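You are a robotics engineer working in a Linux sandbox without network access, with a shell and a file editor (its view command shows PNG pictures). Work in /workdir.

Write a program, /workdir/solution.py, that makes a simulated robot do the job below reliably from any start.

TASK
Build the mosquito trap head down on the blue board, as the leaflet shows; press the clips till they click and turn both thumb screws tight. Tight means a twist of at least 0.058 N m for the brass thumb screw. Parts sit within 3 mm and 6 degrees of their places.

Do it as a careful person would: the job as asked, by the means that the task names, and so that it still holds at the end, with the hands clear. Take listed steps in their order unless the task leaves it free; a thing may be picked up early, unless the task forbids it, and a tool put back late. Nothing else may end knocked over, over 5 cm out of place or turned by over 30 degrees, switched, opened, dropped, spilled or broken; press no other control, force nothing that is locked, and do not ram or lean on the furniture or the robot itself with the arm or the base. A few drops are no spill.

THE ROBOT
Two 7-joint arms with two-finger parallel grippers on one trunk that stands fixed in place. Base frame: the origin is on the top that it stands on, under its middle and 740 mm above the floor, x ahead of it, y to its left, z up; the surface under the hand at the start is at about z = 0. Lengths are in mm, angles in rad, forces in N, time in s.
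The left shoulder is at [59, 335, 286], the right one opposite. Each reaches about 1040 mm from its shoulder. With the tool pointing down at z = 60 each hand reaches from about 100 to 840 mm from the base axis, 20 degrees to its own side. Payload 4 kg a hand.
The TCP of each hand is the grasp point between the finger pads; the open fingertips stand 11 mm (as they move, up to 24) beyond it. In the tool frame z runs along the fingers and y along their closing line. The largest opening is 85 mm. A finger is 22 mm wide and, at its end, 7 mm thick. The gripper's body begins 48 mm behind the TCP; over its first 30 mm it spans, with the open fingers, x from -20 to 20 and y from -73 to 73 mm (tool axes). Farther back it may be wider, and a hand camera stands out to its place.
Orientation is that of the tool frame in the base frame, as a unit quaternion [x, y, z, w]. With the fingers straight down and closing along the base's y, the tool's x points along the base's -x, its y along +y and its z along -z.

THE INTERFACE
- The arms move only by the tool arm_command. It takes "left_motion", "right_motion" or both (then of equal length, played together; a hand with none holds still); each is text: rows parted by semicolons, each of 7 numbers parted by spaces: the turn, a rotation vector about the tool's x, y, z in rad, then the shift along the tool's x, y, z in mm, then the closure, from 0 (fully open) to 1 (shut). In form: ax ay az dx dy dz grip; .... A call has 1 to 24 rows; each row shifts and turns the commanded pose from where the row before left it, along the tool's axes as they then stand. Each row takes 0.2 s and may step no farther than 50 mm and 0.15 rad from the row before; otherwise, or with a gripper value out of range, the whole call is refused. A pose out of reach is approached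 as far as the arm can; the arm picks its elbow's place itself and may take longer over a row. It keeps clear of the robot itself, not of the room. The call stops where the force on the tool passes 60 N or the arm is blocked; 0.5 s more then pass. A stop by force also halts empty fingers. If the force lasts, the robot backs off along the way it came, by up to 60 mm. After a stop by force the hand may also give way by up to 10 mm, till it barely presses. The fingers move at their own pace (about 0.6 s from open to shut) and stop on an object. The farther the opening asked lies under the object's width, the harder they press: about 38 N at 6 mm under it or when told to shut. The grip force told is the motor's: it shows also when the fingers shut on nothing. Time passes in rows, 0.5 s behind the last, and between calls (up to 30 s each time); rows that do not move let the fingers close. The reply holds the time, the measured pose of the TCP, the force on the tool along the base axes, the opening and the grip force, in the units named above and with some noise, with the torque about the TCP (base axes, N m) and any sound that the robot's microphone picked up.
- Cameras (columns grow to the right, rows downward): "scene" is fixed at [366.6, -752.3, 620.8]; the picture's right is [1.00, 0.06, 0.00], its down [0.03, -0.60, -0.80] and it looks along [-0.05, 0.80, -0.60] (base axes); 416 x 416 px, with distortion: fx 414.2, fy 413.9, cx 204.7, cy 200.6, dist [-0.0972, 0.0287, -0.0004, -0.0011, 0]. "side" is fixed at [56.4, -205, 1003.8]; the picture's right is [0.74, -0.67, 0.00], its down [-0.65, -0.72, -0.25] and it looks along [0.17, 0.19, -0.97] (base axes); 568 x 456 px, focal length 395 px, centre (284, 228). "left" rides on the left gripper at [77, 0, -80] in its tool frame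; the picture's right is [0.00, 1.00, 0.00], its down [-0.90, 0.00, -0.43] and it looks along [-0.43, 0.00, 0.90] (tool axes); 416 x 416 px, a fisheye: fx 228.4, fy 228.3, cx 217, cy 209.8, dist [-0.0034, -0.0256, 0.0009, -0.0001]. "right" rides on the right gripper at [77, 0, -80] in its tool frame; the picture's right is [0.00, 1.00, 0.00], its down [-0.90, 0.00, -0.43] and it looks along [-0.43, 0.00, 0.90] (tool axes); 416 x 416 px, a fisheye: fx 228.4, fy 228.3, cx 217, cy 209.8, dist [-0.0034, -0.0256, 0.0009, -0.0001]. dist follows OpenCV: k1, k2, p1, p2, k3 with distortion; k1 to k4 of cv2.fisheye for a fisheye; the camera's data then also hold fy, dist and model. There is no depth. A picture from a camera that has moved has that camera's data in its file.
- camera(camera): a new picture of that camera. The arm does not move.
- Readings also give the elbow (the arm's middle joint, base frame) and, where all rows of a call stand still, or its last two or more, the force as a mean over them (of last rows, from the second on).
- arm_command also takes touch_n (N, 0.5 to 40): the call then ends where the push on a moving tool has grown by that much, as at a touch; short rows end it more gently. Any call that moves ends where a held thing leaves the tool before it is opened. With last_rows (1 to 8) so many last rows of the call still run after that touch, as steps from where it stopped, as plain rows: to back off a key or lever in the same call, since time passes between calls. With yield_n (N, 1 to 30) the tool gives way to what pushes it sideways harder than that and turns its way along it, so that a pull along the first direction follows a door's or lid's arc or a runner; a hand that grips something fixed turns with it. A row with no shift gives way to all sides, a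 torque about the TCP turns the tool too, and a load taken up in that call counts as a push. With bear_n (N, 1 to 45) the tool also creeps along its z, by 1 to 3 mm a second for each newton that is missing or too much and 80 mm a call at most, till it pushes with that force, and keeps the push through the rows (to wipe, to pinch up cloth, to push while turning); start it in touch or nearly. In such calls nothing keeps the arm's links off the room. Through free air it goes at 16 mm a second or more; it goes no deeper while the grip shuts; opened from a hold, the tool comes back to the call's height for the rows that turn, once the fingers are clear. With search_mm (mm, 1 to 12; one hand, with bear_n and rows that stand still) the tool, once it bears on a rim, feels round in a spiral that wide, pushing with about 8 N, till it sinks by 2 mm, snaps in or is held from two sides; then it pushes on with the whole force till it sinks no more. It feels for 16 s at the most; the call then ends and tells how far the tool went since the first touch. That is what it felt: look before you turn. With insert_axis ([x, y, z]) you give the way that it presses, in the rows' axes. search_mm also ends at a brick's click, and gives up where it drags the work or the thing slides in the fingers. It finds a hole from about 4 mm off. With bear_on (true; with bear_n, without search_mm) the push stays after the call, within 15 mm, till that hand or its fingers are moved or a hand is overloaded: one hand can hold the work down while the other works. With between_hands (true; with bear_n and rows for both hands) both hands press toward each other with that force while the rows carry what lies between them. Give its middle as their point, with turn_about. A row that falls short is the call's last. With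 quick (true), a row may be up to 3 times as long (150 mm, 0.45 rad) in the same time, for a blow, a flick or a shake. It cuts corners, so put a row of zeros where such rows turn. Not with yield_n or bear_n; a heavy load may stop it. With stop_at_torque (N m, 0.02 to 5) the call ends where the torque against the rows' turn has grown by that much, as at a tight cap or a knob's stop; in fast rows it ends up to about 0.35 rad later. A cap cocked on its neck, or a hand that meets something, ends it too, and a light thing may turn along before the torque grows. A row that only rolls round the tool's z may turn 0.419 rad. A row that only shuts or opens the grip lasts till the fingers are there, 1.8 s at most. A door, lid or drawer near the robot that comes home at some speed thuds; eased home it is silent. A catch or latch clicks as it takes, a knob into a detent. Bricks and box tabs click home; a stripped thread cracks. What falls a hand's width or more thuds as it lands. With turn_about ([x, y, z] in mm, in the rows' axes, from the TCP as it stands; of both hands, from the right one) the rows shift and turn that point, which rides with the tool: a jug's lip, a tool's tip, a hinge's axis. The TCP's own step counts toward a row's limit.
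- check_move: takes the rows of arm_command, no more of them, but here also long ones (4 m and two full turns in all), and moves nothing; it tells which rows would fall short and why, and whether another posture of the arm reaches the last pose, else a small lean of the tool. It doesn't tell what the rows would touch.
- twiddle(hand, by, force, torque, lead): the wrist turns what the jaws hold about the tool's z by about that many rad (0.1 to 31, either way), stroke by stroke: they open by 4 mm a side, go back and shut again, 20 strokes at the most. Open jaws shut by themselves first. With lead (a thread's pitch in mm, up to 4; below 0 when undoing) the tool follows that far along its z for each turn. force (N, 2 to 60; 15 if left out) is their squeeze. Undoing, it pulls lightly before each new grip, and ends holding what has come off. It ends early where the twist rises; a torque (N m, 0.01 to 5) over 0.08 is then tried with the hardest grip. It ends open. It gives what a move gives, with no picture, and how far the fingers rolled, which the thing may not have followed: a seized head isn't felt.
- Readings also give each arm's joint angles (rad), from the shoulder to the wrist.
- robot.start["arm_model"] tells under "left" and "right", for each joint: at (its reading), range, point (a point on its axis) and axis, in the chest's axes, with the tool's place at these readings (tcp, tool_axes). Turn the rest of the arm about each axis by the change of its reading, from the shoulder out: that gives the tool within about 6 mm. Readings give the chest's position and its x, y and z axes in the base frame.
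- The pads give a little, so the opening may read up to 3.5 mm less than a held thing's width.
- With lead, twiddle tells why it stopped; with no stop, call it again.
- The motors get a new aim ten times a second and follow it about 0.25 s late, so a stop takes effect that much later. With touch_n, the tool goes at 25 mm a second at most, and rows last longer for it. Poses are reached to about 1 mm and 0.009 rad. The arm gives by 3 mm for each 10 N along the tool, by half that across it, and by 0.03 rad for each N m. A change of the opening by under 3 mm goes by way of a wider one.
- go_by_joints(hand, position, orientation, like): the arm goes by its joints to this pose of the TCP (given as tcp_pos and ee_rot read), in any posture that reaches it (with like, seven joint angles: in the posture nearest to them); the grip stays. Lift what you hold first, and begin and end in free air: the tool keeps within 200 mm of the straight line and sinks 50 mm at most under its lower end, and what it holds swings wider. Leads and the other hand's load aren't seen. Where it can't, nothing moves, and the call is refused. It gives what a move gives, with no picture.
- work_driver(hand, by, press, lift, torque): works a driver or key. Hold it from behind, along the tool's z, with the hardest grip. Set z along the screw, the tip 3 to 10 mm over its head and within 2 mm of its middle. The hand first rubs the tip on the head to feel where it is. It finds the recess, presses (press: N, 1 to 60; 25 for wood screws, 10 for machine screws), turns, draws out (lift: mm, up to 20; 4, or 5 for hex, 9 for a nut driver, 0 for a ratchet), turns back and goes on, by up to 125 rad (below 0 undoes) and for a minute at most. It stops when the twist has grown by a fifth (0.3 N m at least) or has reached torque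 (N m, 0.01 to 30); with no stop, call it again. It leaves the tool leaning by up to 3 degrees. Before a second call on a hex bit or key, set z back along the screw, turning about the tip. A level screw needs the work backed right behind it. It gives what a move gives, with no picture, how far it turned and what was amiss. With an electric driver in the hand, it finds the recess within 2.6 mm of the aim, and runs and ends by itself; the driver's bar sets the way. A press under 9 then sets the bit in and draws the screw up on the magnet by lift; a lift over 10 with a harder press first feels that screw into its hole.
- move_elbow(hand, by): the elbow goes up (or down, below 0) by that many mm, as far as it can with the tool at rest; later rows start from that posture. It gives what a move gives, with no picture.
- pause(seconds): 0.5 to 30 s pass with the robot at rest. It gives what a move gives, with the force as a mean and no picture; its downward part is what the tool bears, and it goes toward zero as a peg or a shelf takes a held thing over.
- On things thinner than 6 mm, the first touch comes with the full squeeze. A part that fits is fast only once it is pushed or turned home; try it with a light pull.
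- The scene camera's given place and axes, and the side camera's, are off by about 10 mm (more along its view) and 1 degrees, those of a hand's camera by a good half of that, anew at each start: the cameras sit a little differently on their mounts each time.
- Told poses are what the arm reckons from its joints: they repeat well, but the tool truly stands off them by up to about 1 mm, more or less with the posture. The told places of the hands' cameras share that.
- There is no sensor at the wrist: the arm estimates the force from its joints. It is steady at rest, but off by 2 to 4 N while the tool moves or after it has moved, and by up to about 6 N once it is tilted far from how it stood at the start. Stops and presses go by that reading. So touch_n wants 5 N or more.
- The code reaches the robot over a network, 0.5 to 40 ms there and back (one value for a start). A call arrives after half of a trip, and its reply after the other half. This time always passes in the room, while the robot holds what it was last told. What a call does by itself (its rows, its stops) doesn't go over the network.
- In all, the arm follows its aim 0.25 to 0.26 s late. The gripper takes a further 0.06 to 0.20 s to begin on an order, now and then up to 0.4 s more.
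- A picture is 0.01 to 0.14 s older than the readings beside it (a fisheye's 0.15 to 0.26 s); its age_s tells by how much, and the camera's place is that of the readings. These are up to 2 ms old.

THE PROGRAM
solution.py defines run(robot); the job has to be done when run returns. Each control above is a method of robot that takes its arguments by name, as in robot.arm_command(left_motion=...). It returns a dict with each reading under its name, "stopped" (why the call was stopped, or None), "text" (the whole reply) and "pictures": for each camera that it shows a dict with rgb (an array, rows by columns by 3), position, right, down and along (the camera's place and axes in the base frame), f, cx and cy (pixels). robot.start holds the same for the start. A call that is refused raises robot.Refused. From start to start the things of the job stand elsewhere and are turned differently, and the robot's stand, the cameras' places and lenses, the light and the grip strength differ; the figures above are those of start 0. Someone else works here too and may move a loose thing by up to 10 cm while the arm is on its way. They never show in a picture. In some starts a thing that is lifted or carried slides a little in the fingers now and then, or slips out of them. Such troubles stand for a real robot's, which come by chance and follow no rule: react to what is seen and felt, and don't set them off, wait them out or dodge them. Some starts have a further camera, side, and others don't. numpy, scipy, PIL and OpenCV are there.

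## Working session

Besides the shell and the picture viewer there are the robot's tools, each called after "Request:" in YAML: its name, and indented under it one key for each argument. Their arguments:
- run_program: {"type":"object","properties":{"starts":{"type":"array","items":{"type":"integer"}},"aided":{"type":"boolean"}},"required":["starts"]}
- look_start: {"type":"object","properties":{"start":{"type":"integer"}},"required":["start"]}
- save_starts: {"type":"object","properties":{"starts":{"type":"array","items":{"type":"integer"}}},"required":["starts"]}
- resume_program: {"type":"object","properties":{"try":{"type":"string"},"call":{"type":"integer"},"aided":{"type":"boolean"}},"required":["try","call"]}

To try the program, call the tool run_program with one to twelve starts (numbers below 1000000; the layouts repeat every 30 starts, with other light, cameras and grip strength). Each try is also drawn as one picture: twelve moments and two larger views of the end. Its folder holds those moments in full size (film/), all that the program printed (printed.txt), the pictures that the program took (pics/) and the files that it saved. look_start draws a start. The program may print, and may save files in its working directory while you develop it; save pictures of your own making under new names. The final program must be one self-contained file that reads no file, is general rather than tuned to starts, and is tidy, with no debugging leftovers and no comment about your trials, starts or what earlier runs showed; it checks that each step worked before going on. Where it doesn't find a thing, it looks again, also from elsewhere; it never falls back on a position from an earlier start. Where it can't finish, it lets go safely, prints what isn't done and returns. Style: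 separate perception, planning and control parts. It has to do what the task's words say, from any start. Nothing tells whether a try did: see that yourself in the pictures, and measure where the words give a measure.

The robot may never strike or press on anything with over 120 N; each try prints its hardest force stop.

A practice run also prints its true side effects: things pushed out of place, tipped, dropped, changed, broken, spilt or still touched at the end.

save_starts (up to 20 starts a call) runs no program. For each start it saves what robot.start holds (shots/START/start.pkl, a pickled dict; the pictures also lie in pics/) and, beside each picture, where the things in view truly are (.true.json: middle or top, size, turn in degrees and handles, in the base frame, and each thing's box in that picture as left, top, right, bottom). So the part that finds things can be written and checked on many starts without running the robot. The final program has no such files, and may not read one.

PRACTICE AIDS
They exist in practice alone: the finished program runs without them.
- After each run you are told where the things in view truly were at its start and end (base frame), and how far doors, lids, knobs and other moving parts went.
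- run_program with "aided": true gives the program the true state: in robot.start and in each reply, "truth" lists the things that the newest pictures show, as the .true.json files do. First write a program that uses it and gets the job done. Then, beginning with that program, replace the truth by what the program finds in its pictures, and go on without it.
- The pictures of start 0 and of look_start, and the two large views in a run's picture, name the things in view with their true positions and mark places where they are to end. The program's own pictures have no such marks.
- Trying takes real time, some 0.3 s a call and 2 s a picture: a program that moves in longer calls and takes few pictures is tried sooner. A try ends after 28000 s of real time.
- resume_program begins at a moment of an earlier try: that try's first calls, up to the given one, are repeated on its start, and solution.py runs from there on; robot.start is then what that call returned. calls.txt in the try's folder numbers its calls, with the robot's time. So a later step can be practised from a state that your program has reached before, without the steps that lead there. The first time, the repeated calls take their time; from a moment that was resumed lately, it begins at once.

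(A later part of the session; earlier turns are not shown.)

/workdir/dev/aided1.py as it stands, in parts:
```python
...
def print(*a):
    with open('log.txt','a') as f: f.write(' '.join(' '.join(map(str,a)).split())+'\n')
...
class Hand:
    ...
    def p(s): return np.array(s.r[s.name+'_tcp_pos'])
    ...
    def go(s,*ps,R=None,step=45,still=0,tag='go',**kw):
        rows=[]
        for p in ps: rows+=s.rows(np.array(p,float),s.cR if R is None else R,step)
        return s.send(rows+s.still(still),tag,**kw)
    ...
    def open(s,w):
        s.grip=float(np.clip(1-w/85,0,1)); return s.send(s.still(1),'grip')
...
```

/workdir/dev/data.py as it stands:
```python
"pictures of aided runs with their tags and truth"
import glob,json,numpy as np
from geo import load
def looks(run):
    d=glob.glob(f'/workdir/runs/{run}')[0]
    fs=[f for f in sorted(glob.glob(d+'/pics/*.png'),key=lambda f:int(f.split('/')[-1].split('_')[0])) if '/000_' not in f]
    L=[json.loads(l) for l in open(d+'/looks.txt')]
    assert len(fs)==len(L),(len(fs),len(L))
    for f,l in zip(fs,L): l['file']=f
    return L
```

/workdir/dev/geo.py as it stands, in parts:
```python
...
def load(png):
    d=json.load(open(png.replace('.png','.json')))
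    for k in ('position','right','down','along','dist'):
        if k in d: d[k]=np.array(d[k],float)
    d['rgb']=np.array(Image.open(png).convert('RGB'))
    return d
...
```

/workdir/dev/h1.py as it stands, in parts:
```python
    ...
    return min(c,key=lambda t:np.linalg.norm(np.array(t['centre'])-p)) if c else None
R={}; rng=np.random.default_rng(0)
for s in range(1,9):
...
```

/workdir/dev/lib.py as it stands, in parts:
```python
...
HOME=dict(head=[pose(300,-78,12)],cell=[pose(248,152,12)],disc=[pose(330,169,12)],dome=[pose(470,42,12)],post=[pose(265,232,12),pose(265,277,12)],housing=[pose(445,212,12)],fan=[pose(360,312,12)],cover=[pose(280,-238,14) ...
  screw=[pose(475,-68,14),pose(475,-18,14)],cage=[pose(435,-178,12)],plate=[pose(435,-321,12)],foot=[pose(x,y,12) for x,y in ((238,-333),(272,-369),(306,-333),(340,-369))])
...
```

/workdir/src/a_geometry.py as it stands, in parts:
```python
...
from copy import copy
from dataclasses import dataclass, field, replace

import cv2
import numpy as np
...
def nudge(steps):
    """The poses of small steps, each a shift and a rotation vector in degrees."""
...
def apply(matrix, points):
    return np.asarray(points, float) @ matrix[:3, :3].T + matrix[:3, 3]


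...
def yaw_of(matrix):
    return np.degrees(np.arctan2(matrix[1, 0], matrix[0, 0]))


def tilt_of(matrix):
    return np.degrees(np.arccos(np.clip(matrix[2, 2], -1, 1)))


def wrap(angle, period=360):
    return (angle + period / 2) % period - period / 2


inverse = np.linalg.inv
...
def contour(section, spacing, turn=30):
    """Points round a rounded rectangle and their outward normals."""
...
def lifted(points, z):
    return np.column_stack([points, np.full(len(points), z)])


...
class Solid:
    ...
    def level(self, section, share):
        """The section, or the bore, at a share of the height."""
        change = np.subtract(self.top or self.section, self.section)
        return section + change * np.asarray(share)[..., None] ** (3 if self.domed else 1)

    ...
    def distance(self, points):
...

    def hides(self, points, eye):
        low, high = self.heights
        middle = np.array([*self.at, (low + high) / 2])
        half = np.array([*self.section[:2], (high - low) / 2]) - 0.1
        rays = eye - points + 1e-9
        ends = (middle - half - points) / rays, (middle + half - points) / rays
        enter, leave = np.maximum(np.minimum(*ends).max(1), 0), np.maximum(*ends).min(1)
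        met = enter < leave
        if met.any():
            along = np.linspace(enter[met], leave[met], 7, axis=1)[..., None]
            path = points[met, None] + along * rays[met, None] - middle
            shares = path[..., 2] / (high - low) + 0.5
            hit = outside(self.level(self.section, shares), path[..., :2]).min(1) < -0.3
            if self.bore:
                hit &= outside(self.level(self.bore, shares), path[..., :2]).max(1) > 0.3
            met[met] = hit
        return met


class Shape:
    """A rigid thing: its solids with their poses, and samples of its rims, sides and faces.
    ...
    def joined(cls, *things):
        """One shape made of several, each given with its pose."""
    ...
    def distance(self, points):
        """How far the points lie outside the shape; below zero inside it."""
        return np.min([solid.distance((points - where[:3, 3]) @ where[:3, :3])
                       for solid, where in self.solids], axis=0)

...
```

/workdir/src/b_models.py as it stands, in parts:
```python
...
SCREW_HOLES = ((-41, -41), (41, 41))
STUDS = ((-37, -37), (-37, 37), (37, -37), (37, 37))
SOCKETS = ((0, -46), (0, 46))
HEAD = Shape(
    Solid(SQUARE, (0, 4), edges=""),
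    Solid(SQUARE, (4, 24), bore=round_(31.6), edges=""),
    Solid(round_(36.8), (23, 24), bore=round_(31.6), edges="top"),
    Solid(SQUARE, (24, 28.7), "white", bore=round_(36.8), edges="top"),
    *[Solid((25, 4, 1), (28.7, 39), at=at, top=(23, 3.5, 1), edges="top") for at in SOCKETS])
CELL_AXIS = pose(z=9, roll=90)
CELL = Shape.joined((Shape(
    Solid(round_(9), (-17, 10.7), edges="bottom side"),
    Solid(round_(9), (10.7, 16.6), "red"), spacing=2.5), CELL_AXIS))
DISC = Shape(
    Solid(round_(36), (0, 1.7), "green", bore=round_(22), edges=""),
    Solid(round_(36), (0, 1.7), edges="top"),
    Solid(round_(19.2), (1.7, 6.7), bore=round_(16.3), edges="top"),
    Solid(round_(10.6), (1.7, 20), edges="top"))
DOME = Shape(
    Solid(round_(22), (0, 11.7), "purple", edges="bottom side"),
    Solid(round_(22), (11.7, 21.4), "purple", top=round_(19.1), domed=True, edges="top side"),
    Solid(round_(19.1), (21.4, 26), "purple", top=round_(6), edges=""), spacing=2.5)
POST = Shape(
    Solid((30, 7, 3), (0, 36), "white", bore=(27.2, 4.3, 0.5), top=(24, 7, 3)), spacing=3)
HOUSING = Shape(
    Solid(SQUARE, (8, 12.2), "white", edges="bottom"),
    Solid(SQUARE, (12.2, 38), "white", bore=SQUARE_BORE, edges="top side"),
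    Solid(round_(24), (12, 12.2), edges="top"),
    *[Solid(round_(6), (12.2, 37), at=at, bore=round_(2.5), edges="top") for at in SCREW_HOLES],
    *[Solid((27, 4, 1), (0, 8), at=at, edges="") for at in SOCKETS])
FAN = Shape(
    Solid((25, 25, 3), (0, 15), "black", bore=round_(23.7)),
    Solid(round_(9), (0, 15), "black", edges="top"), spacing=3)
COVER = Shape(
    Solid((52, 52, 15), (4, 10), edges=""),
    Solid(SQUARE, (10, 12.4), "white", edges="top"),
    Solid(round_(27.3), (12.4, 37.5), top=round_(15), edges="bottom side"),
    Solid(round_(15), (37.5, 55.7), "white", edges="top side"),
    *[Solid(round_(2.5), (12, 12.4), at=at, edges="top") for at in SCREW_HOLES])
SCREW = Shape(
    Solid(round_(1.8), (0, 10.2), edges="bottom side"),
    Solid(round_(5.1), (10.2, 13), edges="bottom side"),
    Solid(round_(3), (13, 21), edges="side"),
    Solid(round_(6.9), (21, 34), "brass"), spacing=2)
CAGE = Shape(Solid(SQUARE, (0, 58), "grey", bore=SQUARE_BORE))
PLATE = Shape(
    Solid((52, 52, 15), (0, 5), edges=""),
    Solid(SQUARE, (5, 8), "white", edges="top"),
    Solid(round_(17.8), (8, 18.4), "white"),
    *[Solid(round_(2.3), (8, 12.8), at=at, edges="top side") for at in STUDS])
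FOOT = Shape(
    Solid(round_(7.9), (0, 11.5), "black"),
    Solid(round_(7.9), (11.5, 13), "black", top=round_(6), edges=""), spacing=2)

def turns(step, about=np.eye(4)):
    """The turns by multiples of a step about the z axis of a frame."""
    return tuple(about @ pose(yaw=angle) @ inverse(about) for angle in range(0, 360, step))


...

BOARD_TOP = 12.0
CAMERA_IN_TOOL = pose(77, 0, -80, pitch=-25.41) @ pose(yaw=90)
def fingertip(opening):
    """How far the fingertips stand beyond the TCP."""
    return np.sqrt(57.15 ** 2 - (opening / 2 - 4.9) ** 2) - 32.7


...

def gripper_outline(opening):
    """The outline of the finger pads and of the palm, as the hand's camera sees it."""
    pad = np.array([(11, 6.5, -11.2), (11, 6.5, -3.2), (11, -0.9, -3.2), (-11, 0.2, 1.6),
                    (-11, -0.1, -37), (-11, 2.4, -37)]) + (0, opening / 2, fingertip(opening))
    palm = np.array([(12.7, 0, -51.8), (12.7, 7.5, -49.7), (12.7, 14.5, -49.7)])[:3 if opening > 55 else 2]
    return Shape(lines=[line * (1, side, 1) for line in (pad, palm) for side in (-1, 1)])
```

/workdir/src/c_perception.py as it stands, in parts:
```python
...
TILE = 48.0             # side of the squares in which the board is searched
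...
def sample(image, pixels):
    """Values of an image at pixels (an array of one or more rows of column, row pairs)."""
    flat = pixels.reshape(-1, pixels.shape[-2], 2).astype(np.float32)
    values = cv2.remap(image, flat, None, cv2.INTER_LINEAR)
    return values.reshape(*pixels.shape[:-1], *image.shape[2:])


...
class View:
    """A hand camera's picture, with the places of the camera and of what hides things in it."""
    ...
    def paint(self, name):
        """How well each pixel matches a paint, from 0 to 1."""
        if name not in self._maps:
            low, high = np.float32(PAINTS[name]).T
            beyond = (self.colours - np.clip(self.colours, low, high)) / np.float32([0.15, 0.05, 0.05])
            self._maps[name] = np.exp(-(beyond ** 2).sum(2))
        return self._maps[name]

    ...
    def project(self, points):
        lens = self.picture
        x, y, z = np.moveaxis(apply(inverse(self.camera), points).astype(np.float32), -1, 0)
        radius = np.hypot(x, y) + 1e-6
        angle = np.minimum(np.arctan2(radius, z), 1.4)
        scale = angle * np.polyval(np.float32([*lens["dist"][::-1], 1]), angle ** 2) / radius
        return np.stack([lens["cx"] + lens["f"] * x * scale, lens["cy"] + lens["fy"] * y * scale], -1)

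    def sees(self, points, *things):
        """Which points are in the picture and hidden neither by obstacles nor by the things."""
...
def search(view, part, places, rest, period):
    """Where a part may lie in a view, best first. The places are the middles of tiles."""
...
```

```bash
cd /workdir/dev; sed -i "s/^R={}; rng/t0=dict(centre=[300,-78],yaw=-90); R={}; rng/" h1.py; time python h1.py
```

```text
!! 1 2 hover cell [ 0.13 -0.54  2.67 -6.63] 0.61
!! 1 34 lifted screw [ 3.16  0.12 -4.    0.54] 0.47
!! 1 35 hover screw [ 2.44 -0.73 -3.44  1.42] 0.52
!! 1 38 lifted screw [ 2.21 -1.13 -3.52  1.72] 0.5
!! 1 39 hover screw [ 2.45  0.   -2.54  1.4 ] 0.56
!! 1 55 hover foot [ 1.1  -0.68 -2.22 -0.73] 0.7
!! 1 59 hover foot [ 1.06 -0.68 -2.93  1.58] 0.67
!! 1 62 lifted foot [ 1.65 -0.85 -2.53  1.53] 0.64
!! 1 63 hover foot [ 1.32 -0.55 -2.3   2.89] 0.64
!! 2 34 lifted screw [ 0.98 -0.13 -2.34  3.9 ] 0.5
!! 2 35 hover screw [ 1.73 -0.72 -3.38  2.7 ] 0.54
!! 2 38 lifted screw [ 2.52  0.37 -3.63  1.29] 0.53
!! 2 39 hover screw [ 1.32 -0.1  -2.86  1.82] 0.52
!! 3 1 lifted cell [  0.68   1.23  -2.21 -10.18] 0.55
!! 3 38 lifted screw [ 3.68 -0.64 -4.39  0.53] 0.51
!! 4 2 hover cell [ -0.09   2.63  -1.99 -10.83] 0.62
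!! 4 8 pre dome [-13.86   4.11   0.02  -0.  ] 0.02
!! 4 10 pre dome [ 7.52 -0.58  0.17 -0.  ] 0.07
!! 4 12 pre dome [ 2.22 -1.81  0.01 -0.  ] 0.09
!! 4 13 lifted dome [ 81.37 -49.57  -9.34   2.81] 0.11
!! 4 14 hover dome [ 83.5  -43.04   5.54   4.69] 0.12
!! 4 38 lifted screw [ 1.24 -0.9  -2.48  2.49] 0.52
!! 4 39 hover screw [ 1.9   0.51 -2.88  1.24] 0.57
!! 4 42 lifted screw [ 0.92 -0.3  -2.21  2.86] 0.52
!! 4 54 lifted foot [ 0.09  0.37 -2.39  1.38] 0.64
!! 4 55 hover foot [ 0.7  -0.11 -2.34  2.42] 0.68
!! 4 58 lifted foot [ 0.42 -0.22 -2.23  0.23] 0.61
!! 4 59 hover foot [ 1.55  0.04 -3.2   0.47] 0.68
!! 4 62 lifted foot [ 0.93  0.68 -2.39  1.02] 0.61
!! 4 66 lifted foot [ 1.66  0.19 -3.27  2.47] 0.64
!! 4 67 hover foot [ 2.21  0.58 -3.26  2.2 ] 0.64
!! 6 35 hover screw [ 2.75 -0.84 -3.21  1.47] 0.59
!! 6 38 lifted screw [ 3.38  0.5  -2.72  1.55] 0.58
!! 7 34 lifted screw [ 1.49  0.72 -2.8   2.07] 0.52
!! 7 35 hover screw [ 2.64  0.48 -3.6   1.62] 0.58
!! 7 38 lifted screw [ 1.61 -0.05 -2.82  1.44] 0.49
!! 7 39 hover screw [ 1.69  0.04 -2.83  1.06] 0.59
!! 8 35 hover screw [ 3.13  0.12 -2.45  1.27] 0.48
!! 8 38 lifted screw [ 2.17 -0.93 -2.44  1.59] 0.45
!! 8 39 hover screw [ 2.32 -0.61 -1.79  0.44] 0.45
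!! 8 44 placed cage [ 2.83 -0.15  0.48 -0.76] 0.62
!! 8 48 placed plate [ 2.22 -0.08 -0.54 -0.17] 0.69
!! 8 50 lifted foot [ 1.32  0.   -2.23  2.03] 0.52
!! 8 51 hover foot [ 1.27  0.61 -3.08  3.56] 0.58
!! 8 52 placed foot [ 2.97 -0.09 -0.73 -0.26] 0.7
!! 8 54 lifted foot [ 0.84  0.52 -2.22  2.  ] 0.46
!! 8 55 hover foot [ 1.73 -0.03 -3.26  3.36] 0.58
!! 8 56 placed foot [ 2.93 -0.32 -0.59 -0.19] 0.7
!! 8 58 lifted foot [ 1.43  0.25 -2.61  0.38] 0.57
!! 8 59 hover foot [ 1.4   0.17 -3.1   1.45] 0.52
!! 8 60 placed foot [ 2.56 -0.44 -0.8  -0.2 ] 0.68
!! 8 62 lifted foot [ 3.12  0.11 -4.25  1.68] 0.57
!! 8 63 hover foot [ 2.8  -0.35 -3.52  1.84] 0.53
hover  cell     mean [  0.3   1.4  -0.8 -10.2] sd [0.4 0.9 1.4 1.5] min s,p,n [ 0.54  0.78 47.  ] med [0.61 0.85]
hover  disc     mean [ 0.5  0.  -0.9  1.3] sd [0.4 0.3 0.5 0.4] min s,p,n [ 0.59  0.85 75.  ] med [0.62 0.96]
hover  dome     mean [10.4 -5.4  1.1  0.8] sd [27.6 14.2  1.8  1.5] min s,p,n [ 0.12  0.   91.  ] med [0.6  0.84]
hover  post     mean [0.  0.1 0.8 0.8] sd [0.3 0.5 0.6 0.8] min s,p,n [  0.61   0.57 112.  ] med [0.68 0.65]
hover  housing  mean [ 0.2 -0.3  0.4  0.4] sd [0.2 0.3 0.4 0.4] min s,p,n [  0.7    0.97 201.  ] med [0.78 0.99]
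hover  fan      mean [ 1.   0.  -0.3  1. ] sd [0.4 0.4 0.5 0.5] min s,p,n [  0.47   0.95 172.  ] med [0.58 0.96]
hover  cover    mean [ 0.4 -0.2  0.2  0.5] sd [0.6 0.3 0.2 0.2] min s,p,n [  0.7   0.9 141. ] med [0.74 0.91]
hover  screw    mean [ 2.  -0.2 -2.5  1.4] sd [0.6 0.4 0.8 0.5] min s,p,n [ 0.45  0.81 45.  ] med [0.55 0.9 ]
hover  cage     mean [0.3 0.1 0.2 0.5] sd [0.4 0.4 0.5 0.3] min s,p,n [  0.67   0.34 200.  ] med [0.8  0.48]
hover  plate    mean [ 0.2 -0.1 -0.4  0.6] sd [0.3 0.4 0.3 0.3] min s,p,n [  0.65   0.95 146.  ] med [0.69 0.97]
hover  foot     mean [ 0.7 -0.1 -1.7  1.6] sd [0.8 0.4 1.1 1.2] min s,p,n [ 0.52  0.96 34.  ] med [0.66 1.  ]
lifted cell     mean [  0.    1.3  -1.  -10.5] sd [0.4 0.3 0.7 0.6] min s,p,n [ 0.55  0.9  49.  ] med [0.62 0.9 ]
lifted disc     mean [ 0.8 -0.1 -0.9  2.1] sd [0.4 0.4 0.4 0.3] min s,p,n [ 0.48  0.85 74.  ] med [0.56 0.94]
lifted dome     mean [10.2 -6.1 -0.6  0.5] sd [26.9 16.4  3.3  0.9] min s,p,n [ 0.11  0.   92.  ] med [0.64 0.89]
lifted post     mean [ 0.1 -0.   0.7  0.2] sd [0.3 0.3 0.5 0.4] min s,p,n [  0.69   0.35 111.  ] med [0.78 0.42]
lifted housing  mean [ 0.3 -0.1  0.2  0.5] sd [0.5 0.5 0.4 0.1] min s,p,n [  0.8   0.9 203. ] med [0.83 0.93]
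lifted fan      mean [ 1.  -0.1 -0.7  0.6] sd [0.4 0.4 0.4 0.3] min s,p,n [  0.47   0.97 173.  ] med [0.55 0.98]
lifted cover    mean [ 0.2 -0.   0.2  0.8] sd [0.7 0.3 0.4 0.3] min s,p,n [  0.74   0.93 141.  ] med [0.77 0.93]
lifted screw    mean [ 1.9 -0.2 -2.7  1.9] sd [0.9 0.5 1.  0.9] min s,p,n [ 0.45  0.85 45.  ] med [0.51 0.9 ]
lifted cage     mean [ 0.5 -0.1  0.4  0.5] sd [0.4 0.6 0.3 0.2] min s,p,n [  0.7    0.75 205.  ] med [0.79 0.8 ]
lifted plate    mean [-0.1 -0.1 -0.2  0.5] sd [0.4 0.3 0.4 0.3] min s,p,n [  0.71   0.94 144.  ] med [0.74 0.96]
lifted foot     mean [ 0.9 -0.  -1.7  1. ] sd [0.7 0.4 0.9 0.9] min s,p,n [ 0.46  0.93 36.  ] med [0.61 1.  ]
placed cell     mean [ 0.7 -0.3  0.   0. ] sd [0.6 0.4 0.4 0.1] min s,p,n [  0.72   0.94 341.  ] med [0.74 0.97]
placed disc     mean [ 0.7 -0.3 -0.1  0.1] sd [0.5 0.3 0.4 0.1] min s,p,n [  0.74   0.88 328.  ] med [0.77 0.91]
placed dome     mean [ 0.7 -0.4 -0.2  0. ] sd [0.6 0.3 0.4 0.2] min s,p,n [  0.69   0.79 350.  ] med [0.73 0.81]
placed post     mean [ 0.7 -0.3  0.1  0. ] sd [0.5 0.3 0.5 0.1] min s,p,n [  0.66   0.71 441.  ] med [0.76 0.76]
placed housing  mean [ 0.6 -0.1  0.1  0. ] sd [0.7 0.4 0.5 0.1] min s,p,n [  0.75   0.94 325.  ] med [0.86 0.95]
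placed fan      mean [ 0.7  0.2 -0.   0. ] sd [0.8 0.3 0.5 0.2] min s,p,n [  0.71   0.75 490.  ] med [0.73 0.76]
placed cover    mean [ 0.7 -0.4  0.  -0.1] sd [0.7 0.5 0.4 0.3] min s,p,n [  0.71   0.97 242.  ] med [0.77 1.  ]
placed screw    mean [ 0.3 -0.5  0.  -0.3] sd [0.9 0.6 0.3 0.4] min s,p,n [  0.67   0.87 270.  ] med [0.73 0.91]
placed cage     mean [ 0.9 -0.5  0.7 -0.3] sd [1.1 0.6 0.2 0.3] min s,p,n [  0.62   0.75 483.  ] med [0.67 0.79]
placed plate    mean [ 0.6 -0.4 -0.3  0.4] sd [1.1 0.6 0.2 0.7] min s,p,n [  0.67   0.92 292.  ] med [0.72 0.93]
placed foot     mean [ 0.8 -0.5 -0.5  0.3] sd [1.2 0.6 0.3 0.6] min s,p,n [  0.68   0.9  315.  ] med [0.75 0.92]
pre    cell     mean [ 0.5  0.6 -0.3  0.2] sd [0.2 0.4 0.1 0.4] min s,p,n [ 0.57  0.78 67.  ] med [0.61 0.81]
pre    disc     mean [ 0.5 -0.1 -0.1  0. ] sd [0.4 0.3 0.2 0. ] min s,p,n [  0.64   0.98 119.  ] med [0.69 1.  ]
pre    dome     mean [-0.3  0.4  0.2  0. ] sd [5.  1.4 0.3 0. ] min s,p,n [ 0.02  0.   92.  ] med [0.68 0.98]
pre    post     mean [ 0.4 -0.1  0.5  0. ] sd [0.4 0.4 0.2 0.2] min s,p,n [  0.78   0.64 125.  ] med [0.82 0.75]
pre    housing  mean [ 0.6 -0.   0.1  0.1] sd [0.5 0.2 0.3 0.1] min s,p,n [  0.86   0.98 251.  ] med [0.88 0.99]
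pre    fan      mean [ 0.8 -0.  -0.5  0. ] sd [0.3 0.3 0.3 0.1] min s,p,n [  0.52   0.96 189.  ] med [0.58 0.98]
pre    cover    mean [ 0.7 -0.1  0.   0. ] sd [0.7 0.3 0.3 0.2] min s,p,n [  0.73   1.   165.  ] med [0.76 1.  ]
pre    screw    mean [ 0.4 -0.3 -0.2  0. ] sd [0.4 0.4 0.1 0. ] min s,p,n [ 0.53  0.91 44.  ] med [0.59 0.92]
pre    cage     mean [ 0.4 -0.1  0.3  0. ] sd [0.6 0.2 0.4 0.2] min s,p,n [  0.68   0.8  259.  ] med [0.74 0.85]
pre    plate    mean [ 0.2 -0.3 -0.  -0. ] sd [0.2 0.2 0.3 0.2] min s,p,n [  0.71   1.   161.  ] med [0.77 1.  ]
pre    foot     mean [ 0.4 -0.2 -0.1  0. ] sd [0.4 0.1 0.1 0. ] min s,p,n [ 0.64  0.97 34.  ] med [0.75 1.  ]
seated cell     mean [ 0.7 -0.1  0.7  0.3] sd [0.7 0.4 0.5 0.1] min s,p,n [ 0.6   0.54 54.  ] med [0.66 0.67]
seated disc     mean [-0.3 -0.1  2.2  1.8] sd [0.4 0.2 1.4 0.9] min s,p,n [  0.74   0.97 113.  ] med [0.76 1.  ]
seated dome     mean [-0.3 -0.   0.7  0.6] sd [0.1 0.2 0.1 0.2] min s,p,n [ 0.66  0.65 89.  ] med [0.71 0.7 ]
seated post     mean [0.  0.1 0.8 0.5] sd [0.4 0.1 0.3 0.3] min s,p,n [  0.59   0.57 124.  ] med [0.78 0.65]
seated housing  mean [-0.1  0.1 -0.2  0.3] sd [0.2 0.2 0.2 0.1] min s,p,n [  0.75   0.94 305.  ] med [0.86 0.95]
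seated fan      mean [ 0.6  0.6 -1.2  0.6] sd [0.5 0.1 0.2 0.3] min s,p,n [  0.66   0.59 142.  ] med [0.71 0.63]
seated cover    mean [ 0.2 -0.4 -0.1  0.5] sd [1.1 0.4 0.7 0.3] min s,p,n [  0.77   1.   182.  ] med [0.81 1.  ]
seated screw    mean [-0.6  0.5 -0.6  1.3] sd [0.6 0.5 0.7 0.4] min s,p,n [ 0.65  0.67 35.  ] med [0.75 0.75]
seated cage     mean [ 0.4 -0.2  1.   0.4] sd [0.7 0.3 0.3 0.2] min s,p,n [  0.65   0.39 298.  ] med [0.71 0.5 ]
seated plate    mean [-0.5  0.2 -1.1  0.3] sd [0.3 0.4 0.2 0.1] min s,p,n [  0.72   1.   178.  ] med [0.74 1.  ]
seated foot     mean [-0.1  0.  -0.5  0.5] sd [0.3 0.3 0.3 0.4] min s,p,n [ 0.67  0.88 24.  ] med [0.8  0.91]
real	0m58.695s
user	0m55.831s
sys	0m2.394s
```

```bash
cd /workdir/runs; for s in 1 2 3 4 5 6 7 8; do echo "start $s"; grep -E "^==|^lifted|^hover|SLID|LOST" 022_start$s/log.txt | sed -E 's/array\(//; s/\)//g; s/\(//g' | python -c "
import sys,re
n=''
for l in sys.stdin:
    if l.startswith('=='): n=l.split()[1]; continue
    v=[float(x) for x in re.findall(r'-?\d+\.?\d*',l)]
    if len(v)>=6 and (max(map(abs,v[1:4]))>1.05 or (v[5]>1 and n!='cell')): print('  ',n,l.split()[0],v)
    elif len(v)<6: print('  ',n,l.strip())
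"; done; cat 022_start5/log.txt | grep -A8 "== cover" | cut -c1-330; grep -l check_move */calls.txt
```

```text
start 1
   foot hover [15.9, -0.1, -0.7, -1.4, -66.0, 4.0]
   foot lifted [15.9, -0.8, 0.6, 0.3, -88.0, 4.0]
   foot hover [15.9, -0.6, 0.9, -0.5, -88.0, 3.0]
start 2
   cage lifted [2.4, -1.2, 0.4, -0.1, -90.0, 0.0]
start 3
   disc hover [22.0, 0.4, 1.4, 0.1, -90.0, 0.0]
   screw lifted [14.0, -0.2, 1.2, 0.7, -90.0, 1.0]
   foot hover [15.9, -0.6, -0.4, -0.8, -104.0, 2.0]
start 4
   dome lifted [44.0, 0.3, 0.2, 1.9, -94.0, 1.0]
   dome hover [44.0, 0.6, 0.3, 1.6, -94.0, 1.0]
   cage lifted [2.4, -0.2, -1.2, -0.5, -90.0, 0.0]
start 5
   fan lifted [49.9, -0.5, 1.1, -0.5, -90.0, 0.0]
   cover hover [20.3, -12.7, -74.1, -109.8, -90.0, 6.0]
   cover LOST
   foot lifted [16.0, -0.2, 0.1, -1.1, -90.0, 0.0]
start 6
start 7
   dome hover [44.0, 0.7, 0.1, 1.1, -90.0, 1.0]
   fan lifted [50.0, -0.4, 1.1, -0.3, -90.0, 0.0]
   cover lifted [29.9, 0.3, -1.2, -0.1, -90.0, 0.0]
   screw lifted [13.9, 0.0, -1.2, 0.0, -90.0, 0.0]
start 8
   plate lifted [36.0, -0.1, -0.4, -1.1, -90.0, 0.0]
   plate hover [36.0, -0.9, -0.5, -1.4, -90.0, 0.0]
   foot lifted [16.0, -0.3, 0.2, 0.0, -90.0, 2.0]
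   foot hover [16.0, -0.1, 0.3, -0.1, -90.0, 2.0]
== cover
194.4 r grip [ 279.1 -238.4 80.2] e [-0.9 -0.4 0.6] [ 0.2 -0.1 0. ] F [ 0.5 -1.8 3.5] w 30.0 24.2 el -329
lifted 30.0 (array([-0.1, 0. , 0.2]), -90.0, 0)
198.0 r travel [ 295.8 -115.3 192. ] e [ -4.2 -37.3 13.1] [-0.3 0.2 -0.1] F [ 1.1 -0.5 -0.9] w 20.3 0.1 el -322 ['stopped in row 7 (right hand): the held thing left the tool; the commanded pose is now the measured one']
hover 20.3 (array([ -12.7, -74.1, -109.8]), -90.0, 6)
LOST
198.7 r go [ 295.3 -115.7 232.6] e [-0.5 -0.4 0.6] [-0. -0. -0.1] F [ 1.4 -0.1 -0.1] w 20.3 0.1 el -330
== screw
205.0 r grip [474.9 -68.5 61.5] e [-0.1 -0.5 0.1] [ 0. 0.1 -0.1] F [ 0.2 -2.3 1.1] w 14.0 23.6 el -261
```

```bash
cd /workdir/runs; cat */log.txt */printed.txt 2>/dev/null | grep -oE "\['[^]]*\]" | sed -E 's/[-0-9.]+/N/g' | sort | uniq -c | sort -rn | cut -c1-420 | head -30; python - <<'E'
import pickle
d=pickle.load(open('/workdir/shots/1/start.pkl','rb')); print([k for k in d]); print(d['chest position']); print(d['arm_model']['right'])
E
sed -n 1,12p 022_start1/calls.txt | cut -c1-200; grep -A22 "== plate" 022_start1/log.txt | cut -c1-300 | head -12
```

```text
     47 ['stopped in row N ']
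     17 ['stopped in row N']
     11 ['heard: snap', 'stopped in row N']
      7 ['right hand out of reach, approached as far as the arm can: row N']
      7 ['left hand out of reach, approached as far as the arm can: row N']
      6 ['fingers rolled: N', 'strokes: N']
      5 ['fingers rolled: N', 'strokes: N', 'stopped: the twist at the wrist rose to the torque asked for']
      4 ['heard: snap', 'stopped in row N ']
      3 ['right hand out of reach, approached as far as the arm can: row N (row N: joint N, N at its end (N is at the shoulder); short by N mm and N rad)']
      3 ['heard: pop']
      3 ['heard: pop', 'stopped in row N ']
      2 ['heard: snap', "stopped in row N (left hand): the force on the tool changed by as much as was asked; the commanded pose now lies on the row's line, as far along as the tool got"]
      2 ['fingers rolled: N', 'strokes: N', 'stopped: the jaws are shut, and hold nothing']
      1 ['stopped in row N (right hand): the torque grew by the amount asked; the commanded pose is now the measured one']
      1 ['stopped in row N (right hand): the held thing left the tool; the commanded pose is now the measured one']
      1 ['left hand out of reach, approached as far as the arm can: row N (row N: joint N, N at its end (N is at the shoulder); short by N mm and N rad)']
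      1 ['heard: thud']
      1 ['heard: snap']
['stopped', 'text', 'clock', 'left_tcp_pos', 'left_ee_rot', 'left_contact_force', 'left_torque', 'left_grip_width', 'left_finger_force', 'left_joint angles', 'left_elbow', 'right_tcp_pos', 'right_ee_rot', 'right_contact_force', 'right_torque', 'right_grip_width', 'right_finger_force', 'right_joint angles', 'right_elbow', 'chest position', 'chest axes', 'pictures', 'arm_model']
[-0.1, 0.1, 285.7]
{'at': [-0.56304, 0.59062, -1.21772, 1.56643, 0.5613, 1.37986, 2.43264], 'range': [[-3.05433, 3.05433], [-2.19911, 2.19911], [-3.05433, 3.05433], [0.03491, 2.53073], [-3.05433, 3.05433], [-2.04204, 2.04204], [-3.05433, 3.05433]], 'point': [[60.0, -330.0, -128.3], [57.1, -334.5, 0.0], [152.8, -402.5, 174.8], [248.8, -460.5, 352.8], [401.3, -322.8, 316.8], [480.1, -255.0, 296.8], [480.2, -254.8, 129.3]], 'axis': [[0.0, 0.0, 1.0], [0.5338, 0.8456, 0.0], [-0.4709, 0.2973, -0.8306], [-0.4745, 0.7084, 0.5225], [-0.7458, -0.6389, 0.1889], [-0.6506, 0.7594, -0.0002], [-0.0008, -0.0004, 1.0]], 'slides': [False, False, False, False, False, False, False], 'tcp': [480.3, -254.8, -12.7], 'tool_axes': [[-1.0, 0.0007, -0.0008], [0.0007, 1.0, 0.0004], [0.0008, 0.0004, -1.0]]}
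1 0.9 s arm_command
2 2.0 s arm_command
3 3.9 s move_elbow
4 5.7 s move_elbow
5 7.0 s arm_command
6 10.6 s arm_command
7 10.6 s camera
8 12.3 s arm_command
9 13.6 s arm_command
10 15.3 s arm_command
11 15.3 s camera
12 18.2 s arm_command
== plate
288.5 r grip [ 435.3 -321.3 45.3] e [ 0.3 -0.3 -0.1] [ 0.1 0. -0.3] F [-0.2 1.3 -1.6] w 36.0 35.9 el -613
lifted 36.0 (array([-0.2, -0.3, -0.4]), -90.0, 0)
hover 36.0 (array([-0.3, -0.2, -0.4]), -87.0, 0)
295.9 r set [300.6 -77.8 199.5] e [0.6 0.2 0.1] [ 0.1 0. -0.2] F [-0.8 0.4 -1.9] w 36.0 35.3 el -379
299.0 r grip [300.8 -77.9 224.4] e [ 0.8 0.1 -0. ] [ 0.2 -0. -0.2] F [-0.7 1. 0. ] w 0.0 31.7 el -385
CLICK plate 186.5/0.2 | 185.4/0.4 | 184.3/0.7 | 183.7/1.8 | 183.6/5.8 | 183.6/5.7 | 183.5/8.3 | 182.7/9.3 * snap
placed ([300.0, -78.0, 173.0], -88.0, 0)
== foot
315.5 r grip [ 246.9 -333.4 40.4] e [ 0.6 -0.4 0. ] [0. 0. 0.] F [-0.3 1.3 0.1] w 15.9 30.7 el -644
lifted 15.9 (array([-0.3, -0.1, -0.4]), -90.0, 1)
hover 15.9 (array([-0.1, -0.7, -1.4]), -66.0, 4)
```

```bash
cd /workdir; cat > solution.py <<'E'
def run(robot):
    for k,m in (('right_motion','0 0 0 50 0 100 0'),('right_motion','0 0 0 50 0 100 0; 0 0 -2.5 0 0 0 0'),('left_motion','0 0 0 0 0 100 0; 0 0 0 -700 0 0 0; 0 0 0 700 0 0 0'),('left_motion','0 0 0 260 130 200 0')):
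        r=robot.check_move(**{k:m}); print({a:b for a,b in r.items() if a!='pictures'})
E
```

```text
(no output)
```

Request:
run_program:
  starts: [0]

```text
start 0: the program ran to its end; ended at 0 s after 4 calls; force stops 0; side effects: none; picture: runs/023_start0/film.png
truly, at the start (base frame, mm): small square fan middle [360.0, 312.0, 20.0], turned -90.0 degrees; funnel cover middle [280.0, -238.0, 42.0], turned -90.0 degrees; lithium cell middle [248.0, 152.0, 21.0], turned -90.0 degrees; round led disc middle [330.0, 169.0, 22.0], turned -90.0 degrees; purple light dome middle [470.0, 42.0, 25.0], turned -90.0 degrees; side post middle [265.0, 232.0, 30.0], turned -90.0 degrees; side post middle [265.0, 277.0, 30.0], turned -90.0 degrees; fan housing middle [445.0, 212.0, 31.0], turned -90.0 degrees; brass thumb screw middle [475.0, -18.0, 31.0], turned -90.0 degrees; brass thumb screw middle [475.0, -68.0, 31.0], turned -90.0 degrees; grey catch cage middle [435.0, -178.0, 41.0], turned -90.0 degrees; studded bottom plate middle [435.0, -321.0, 22.0], turned -90.0 degrees; rubber foot middle [238.0, -333.0, 19.0], turned -90.0 degrees; rubber foot middle [272.0, -369.0, 19.0], turned -90.0 degrees; rubber foot middle [306.0, -333.0, 19.0], turned -90.0 degrees; rubber foot middle [340.0, -369.0, 19.0], turned -90.0 degrees
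truly, at the end (base frame, mm): small square fan middle [360.0, 312.0, 20.0], turned -90.0 degrees; funnel cover middle [280.0, -238.0, 42.0], turned -90.0 degrees; lithium cell middle [248.0, 152.0, 21.0], turned -90.0 degrees; round led disc middle [330.0, 169.0, 22.0], turned -90.0 degrees; purple light dome middle [470.0, 42.0, 25.0], turned -90.0 degrees; side post middle [265.0, 232.0, 30.0], turned -90.0 degrees; side post middle [265.0, 277.0, 30.0], turned -90.0 degrees; fan housing middle [445.0, 212.0, 31.0], turned -90.0 degrees; brass thumb screw middle [475.0, -18.0, 31.0], turned -90.0 degrees; brass thumb screw middle [475.0, -68.0, 31.0], turned -90.0 degrees; grey catch cage middle [435.0, -178.0, 41.0], turned -90.0 degrees; studded bottom plate middle [435.0, -321.0, 22.0], turned -90.0 degrees; rubber foot middle [238.0, -333.0, 19.0], turned -90.0 degrees; rubber foot middle [272.0, -369.0, 19.0], turned -90.0 degrees; rubber foot middle [306.0, -333.0, 19.0], turned -90.0 degrees; rubber foot middle [340.0, -369.0, 19.0], turned -90.0 degrees
{'stopped': None, 'text': 'every row is in reach', 'every row is in reach': ''}
{'stopped': None, 'text': 'right hand would fall short: row 2 (row 2: joint 6, 7 at its end (1 is at the shoulder); short by 2.0 mm and 1.047 rad; another posture of the arm reaches the last pose)', 'right hand would fall short': 'row 2 (row 2: joint 6, 7 at its end (1 is at the shoulder); short by 2.0 mm and 1.047 rad; another posture of the arm reaches the last pose)'}
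{'stopped': None, 'text': 'left hand would fall short: row 2, 3 (row 2: joint 4 at its end (1 is at the shoulder); short by 385.0 mm and 0.0 rad; another posture of the arm reaches the last pose)', 'left hand would fall short': 'row 2, 3 (row 2: joint 4 at its end (1 is at the shoulder); short by 385.0 mm and 0.0 rad; another posture of the arm reaches the last pose)'}
{'stopped': None, 'text': 'left hand would fall short: row 1 (row 1: joint 4 at its end (1 is at the shoulder); short by 80.0 mm and 0.0 rad; no clear posture reaches the last pose from here; it does with the tool turned by [0.0, 0.524, 0.0] rad about the base axes)', 'left hand would fall short': 'row 1 (row 1: joint 4 at its end (1 is at the shoulder); short by 80.0 mm and 0.0 rad; no clear posture reaches the last pose from here; it does with the tool turned by [0.0, 0.524, 0.0] rad about the base axes)'}
```

```bash
cd /workdir/src; python - <<'E'
s=open('b_models.py').read()
a=s.index('\ndef turns(step'); b=s.index('BOARD_TOP = ')
s=s[:a]+'''WALL_PINCHES = ((0, -53.75, 0), (0, 53.75, 0), (-53.75, 0, 90), (53.75, 0, 90))
ROUND_PINCHES = tuple((0, 0, yaw) for yaw in range(0, 180, 15))


@dataclass(frozen=True, eq=False)
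class Part:
    """A kind of part. Its frame is upright as in the trap, with the origin under its middle."""
    name: str
    shape: Shape
    size: tuple                 # half length, half width and height
    period: int                 # the least turn about z after which it is the same; 0 if round
    width: float = 0.0          # between the pads
    tip: float = 0.0            # height of the fingertips on it
    pinches: tuple = ROUND_PINCHES      # where the pads meet, and the tool's turn there
    count: int = 1
    raised: float = 0.0         # height over the board at which its holder keeps it
    entry: float = 16.0         # height over its seat from which it goes straight down
    gap: float = 2.5            # height over its seat at which it is let go
    spare: float = 14.0         # how far the fingers open to let it go
    press: tuple = None         # height of the face that is pressed to click it, and most force


PARTS = {part.name: part for part in (
    Part("head", HEAD, (55, 55, 39), 180),
    Part("cell", CELL, (9, 17, 18), 360, 18, 6, ((0, 0, 90),), entry=25, gap=5, spare=8, press=(18, 15)),
    Part("disc", DISC, (36, 36, 20), 0, 22, 9, press=(20.2, 12)),
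    Part("dome", DOME, (22, 22, 26), 0, 44, 10, entry=28, press=(26, 12)),
    Part("post", POST, (30, 7, 36), 180, 14, 23, ((0, 0, 0),), count=2, press=(36, 10)),
    Part("housing", HOUSING, (55, 55, 38), 180, 2.5, 24, WALL_PINCHES, entry=20, press=(12.2, 12)),
    Part("fan", FAN, (25, 25, 15), 90, 50, 5, ((0, 0, 0), (0, 0, 90)), entry=35, spare=8),
    Part("cover", COVER, (55, 55, 56), 180, 30, 42, raised=2, gap=3),
    Part("screw", SCREW, (7, 7, 34), 0, 14, 23, count=2, raised=2, entry=19, gap=2),
    Part("cage", CAGE, (55, 55, 58), 90, 2.5, 44, WALL_PINCHES, press=(58, 11)),
    Part("plate", PLATE, (55, 55, 19), 90, 36, 10.5, press=(19, 14)),
    Part("foot", FOOT, (8, 8, 13), 0, 16, 3.5, count=4, gap=3, press=(13, 7)))}

# The leaflet's order, with each part's seat in the frame of the head.
SEATS = [(PARTS[name], pose(*at, z)) for name, z, places in (
    ("cell", 4.0, [(0, 0)]), ("disc", 24.1, [(0, 0)]), ("dome", 26.7, [(0, 0)]), ("post", 28.8, SOCKETS),
    ("housing", 57.0, [(0, 0)]), ("fan", 69.2, [(0, 0)]), ("cover", 85.2, [(0, 0)]),
    ("screw", 88.0, SCREW_HOLES), ("cage", 97.8, [(0, 0)]), ("plate", 151.6, [(0, 0)]),
    ("foot", 159.6, STUDS)) for at in places]
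PLUS_MARKS = np.array([(-13, -25.5, 4), (0, -25.5, 4), (13, -25.5, 4)])     # red, in the head's well
THREAD_PITCH, THREAD_TURNS = 0.8, 6

'''+s[b:]
s=s.replace("CELL_AXIS = pose(z=9, roll=90)","CELL_AXIS = pose(y=0.5, z=9, roll=90)")
s=s.replace("PLATE = Shape(","PLATE = Shape(").replace("\n\n\nWALL_P","\n\nWALL_P")
s=s.replace('''def gripper_outline''','''def gripper_probes(opening):
    """Points all over the gripper and its camera, to test its clearance."""
    tip, gap = fingertip(opening), opening / 2
    blocks = (((-11, -5, 0, 5, 11), (gap, gap + 7), tip - np.arange(0, 38, 6)),
              ((-7, 0, 7), (gap + 14,), tip - np.arange(13, 38, 8)),
              ((-20, -7, 7, 20), np.arange(0, 74, 12), (-48, -70)),
              ((50, 75, 100), (0, 22), (-68, -95)),
              ((-45, 0, 45), (0, 45), (-100, -160, -220)))
    return np.array([(x, side * y, z) for xs, ys, zs in blocks
                     for x in xs for y in ys for z in zs for side in (-1, 1)], float)


def gripper_outline''')
open('b_models.py','w').write(s)
s=open('c_perception.py').read()
s+='''def find_board(views):
    """The corners (least and greatest x, y) of the blue board."""
    grid = np.array([(x, y, BOARD_TOP) for x in range(50, 900, 8) for y in range(-700, 700, 8)], float)
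    blue = np.zeros(len(grid), bool)
    for view in views:
        blue |= view.sees(grid) & (sample(view.paint("board"), view.project(grid)) > 0.5)
    if blue.sum() < 300:
        return None
    return np.percentile(grid[blue, :2], [0.5, 99.5], axis=0)


def tiles(low, high, z):
    """The middles of the tiles that cover a rectangle."""
    xs, ys = (np.arange(a + TILE / 2, b + TILE / 2, TILE) for a, b in zip(low, high))
    return [(x, y, z) for x in xs for y in ys]


def plus_end(view, head):
    """The head's pose, turned so that the red marks in its well lie as in the model."""
    def redness(where):
        return sample(view.colours, view.project(apply(where, PLUS_MARKS)))[:, 1].mean()
    return max((head, head @ pose(yaw=180)), key=redness)


'''
open('c_perception.py','w').write(s)
E
cat > d_planning.py <<'E'
# ======================================================================================
# Planning
# ======================================================================================

DOWN = pose(pitch=180)          # the tool pointing down, closing along y, its camera behind
WRIST = np.array([0, 0, -310.0])        # in the tool frame
WRIST_RANGE = (285, 715)        # from the shoulder
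APPROACH = 45.0                 # height over a grasp from which the part is looked at
APPROACH_SPARE = 16.0           # how much wider than the part the fingers come down


@dataclass(eq=False)
class Thing:
    """A part, or the trap so far, and where it is."""
    part: Part
    pose: np.ndarray
    shape: Shape = None

    def __post_init__(self):
        self.shape = self.shape or self.part.shape

    @property
    def middle(self):
        return apply(self.pose, (0, 0, self.part.size[2] / 2))

    def hull(self):
        return apply(self.pose, self.shape.hull)


@dataclass
class Grasp:
    """A way to bring a part to its seat."""
    side: int               # 1 for the left arm, -1 for the right
    tool: np.ndarray        # the tool in the part's frame
    pinch: np.ndarray       # the point between the pads, in the part's frame
    seat: np.ndarray        # the part in the head's frame


def angles_of(tool):
    """A tool pose as its place and its yaw, lean and roll from pointing down."""
    turn = tool[:3, :3] @ DOWN[:3, :3]
    return np.array([*tool[:3, 3], yaw_of(turn), -np.degrees(np.arcsin(np.clip(turn[2, 0], -1, 1))),
                     np.degrees(np.arctan2(turn[2, 1], turn[2, 2]))])


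def tool_of(angles):
    return pose(*angles) @ DOWN


class Planner:
    """Chooses grasps, viewpoints and routes that are in reach and keep clear of things."""

    def __init__(self, shoulders, board):
        self.shoulders, self.board = shoulders, board

    def effort(self, side, tool):
        """How awkward a tool pose is for an arm; infinite if it is out of reach."""
        stretch = np.linalg.norm(apply(tool, WRIST) - self.shoulders[side])
        yaw, lean, roll = angles_of(tool)[3:]
        if not (WRIST_RANGE[0] <= stretch <= WRIST_RANGE[1] and -92 <= side * yaw <= 172):
            return np.inf
        return (abs(yaw) / 120 + max(0, -side * yaw - 30) / 20 + abs(lean) / 30 + abs(roll) / 10
                + max(0, stretch - 540) / 150)

    def ground(self, points):
        """The height of the board under the points; beyond its far edge the leaflet rises."""
        return BOARD_TOP + 1.5 * np.maximum(0, points[:, 0] - self.board[1, 0] - 20)

    def clearance(self, tool, opening, things):
        """The least distance from the things as the gripper comes down to a pose."""
        points = np.vstack([apply(pose(z=rise) @ tool, gripper_probes(opening)) for rise in (0, 20)])
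        near = [thing for thing in things if np.linalg.norm(thing.pose[:2, 3] - tool[:2, 3]) < 220]
        return min([(points[:, 2] - self.ground(points)).min()]
                   + [thing.shape.distance(apply(inverse(thing.pose), points)).min() for thing in near])

    def grasps(self, thing, seat, trap, others):
        """Ways to bring a thing to its seat on the trap, the best first."""
        part = thing.part
        seats = [seat @ pose(yaw=yaw) for yaw in range(0, 360, part.period or 15)]
        options = []
        for tool, pinch in holds(part):
            pick = thing.pose @ tool
            for side in self.shoulders:
                cost = self.effort(side, pick) + max(0, -side * pick[1, 3]) / 50
                if np.isfinite(cost):
                    for each in seats:
                        place = trap.pose @ each @ tool
                        twist = abs(angles_of(place)[3] - angles_of(pick)[3])
                        options.append((cost + self.effort(side, place) + twist / 200,
                                        Grasp(side, tool, pinch, each)))
        options = sorted((each for each in options if np.isfinite(each[0])), key=lambda each: each[0])
        rated = []
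        for cost, grasp in options[:120]:
            if len(rated) >= 4 and cost > sorted(each[0] for each in rated)[3]:
                break
            at_pick = self.clearance(thing.pose @ grasp.tool, part.width + APPROACH_SPARE, [*others, trap])
            at_seat = self.clearance(trap.pose @ grasp.seat @ grasp.tool, part.width + part.spare, [trap])
            rated.append((cost + max(0, 3 - at_pick) + 2 * max(0, 1 - at_seat), grasp))
        return [grasp for _, grasp in sorted(rated, key=lambda each: each[0])]

    def over(self, side, point, height, yaw=0.0):
        """The least leaning tool pose in reach that points at a point from some height."""
        for lean in (0, 10, 20, 30, -10, -20, -30):
            tool = tool_of([*point, yaw, lean, 0]) @ pose(z=-height)
            if np.isfinite(self.effort(side, tool)):
                return tool
        return None

    def route(self, start, goal, probes, things):
        """Tool poses from one to another, just high enough to clear the things on the way."""
        ends = angles_of(start), angles_of(goal)
        span, turn = np.linalg.norm((ends[1] - ends[0])[:2]), np.abs(ends[1] - ends[0])[3:].max()
        line = np.linspace(*ends, 2 + int(max(span / 25, turn / 8)))
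        blocks = [(hull[:, :2].mean(0), np.linalg.norm(hull[:, :2] - hull[:, :2].mean(0), axis=1).max(),
                   hull[:, 2].max()) for hull in (thing.hull() for thing in things)]
        heights = []
        for angles in line:
            points = apply(tool_of(angles), probes)
            floor = np.maximum(self.ground(points), BOARD_TOP + 18)
            for middle, radius, top in blocks:
                close = np.linalg.norm(points[:, :2] - middle, axis=1) < radius + 25
                floor[close] = np.maximum(floor[close], top)
            heights.append(angles[2] + max(0, (floor + 20 - points[:, 2]).max()))
        apart = np.abs(np.subtract.outer(range(len(line)), range(len(line))))
        line[:, 2] = (np.array(heights) - 30 * np.maximum(apart - 1, 0)).max(1)
        return [tool_of(angles) for angles in line] + [goal]


def holds(part):
    """The tool poses in a part's frame by which it can be held, each with its pinch point."""
    for x, y, yaw in part.pinches:
        for turn in (0, 180):
            for lean in (0, 10, -10, 15, -15, 20, -20, 30, -30):
                # A leaning pad is shifted so that its lower corner stays at the same height.
                corner = np.sign(lean) * 11 * (1 - abs(lean) / 50), 0, part.tip - abs(lean) / 25
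                tool = (pose(x, y, yaw=yaw + turn) @ pose(*corner, pitch=lean)
                        @ pose(-11 * np.sign(lean), 0, fingertip(part.width)) @ DOWN)
                yield tool, np.array([x, y, part.tip + 5])


E
python - <<'E'
s=open('a_geometry.py').read()
s=s.replace('''    def hides(self, points, eye):
        """Which of the points the shape''','''    @cached_property
    def hull(self):
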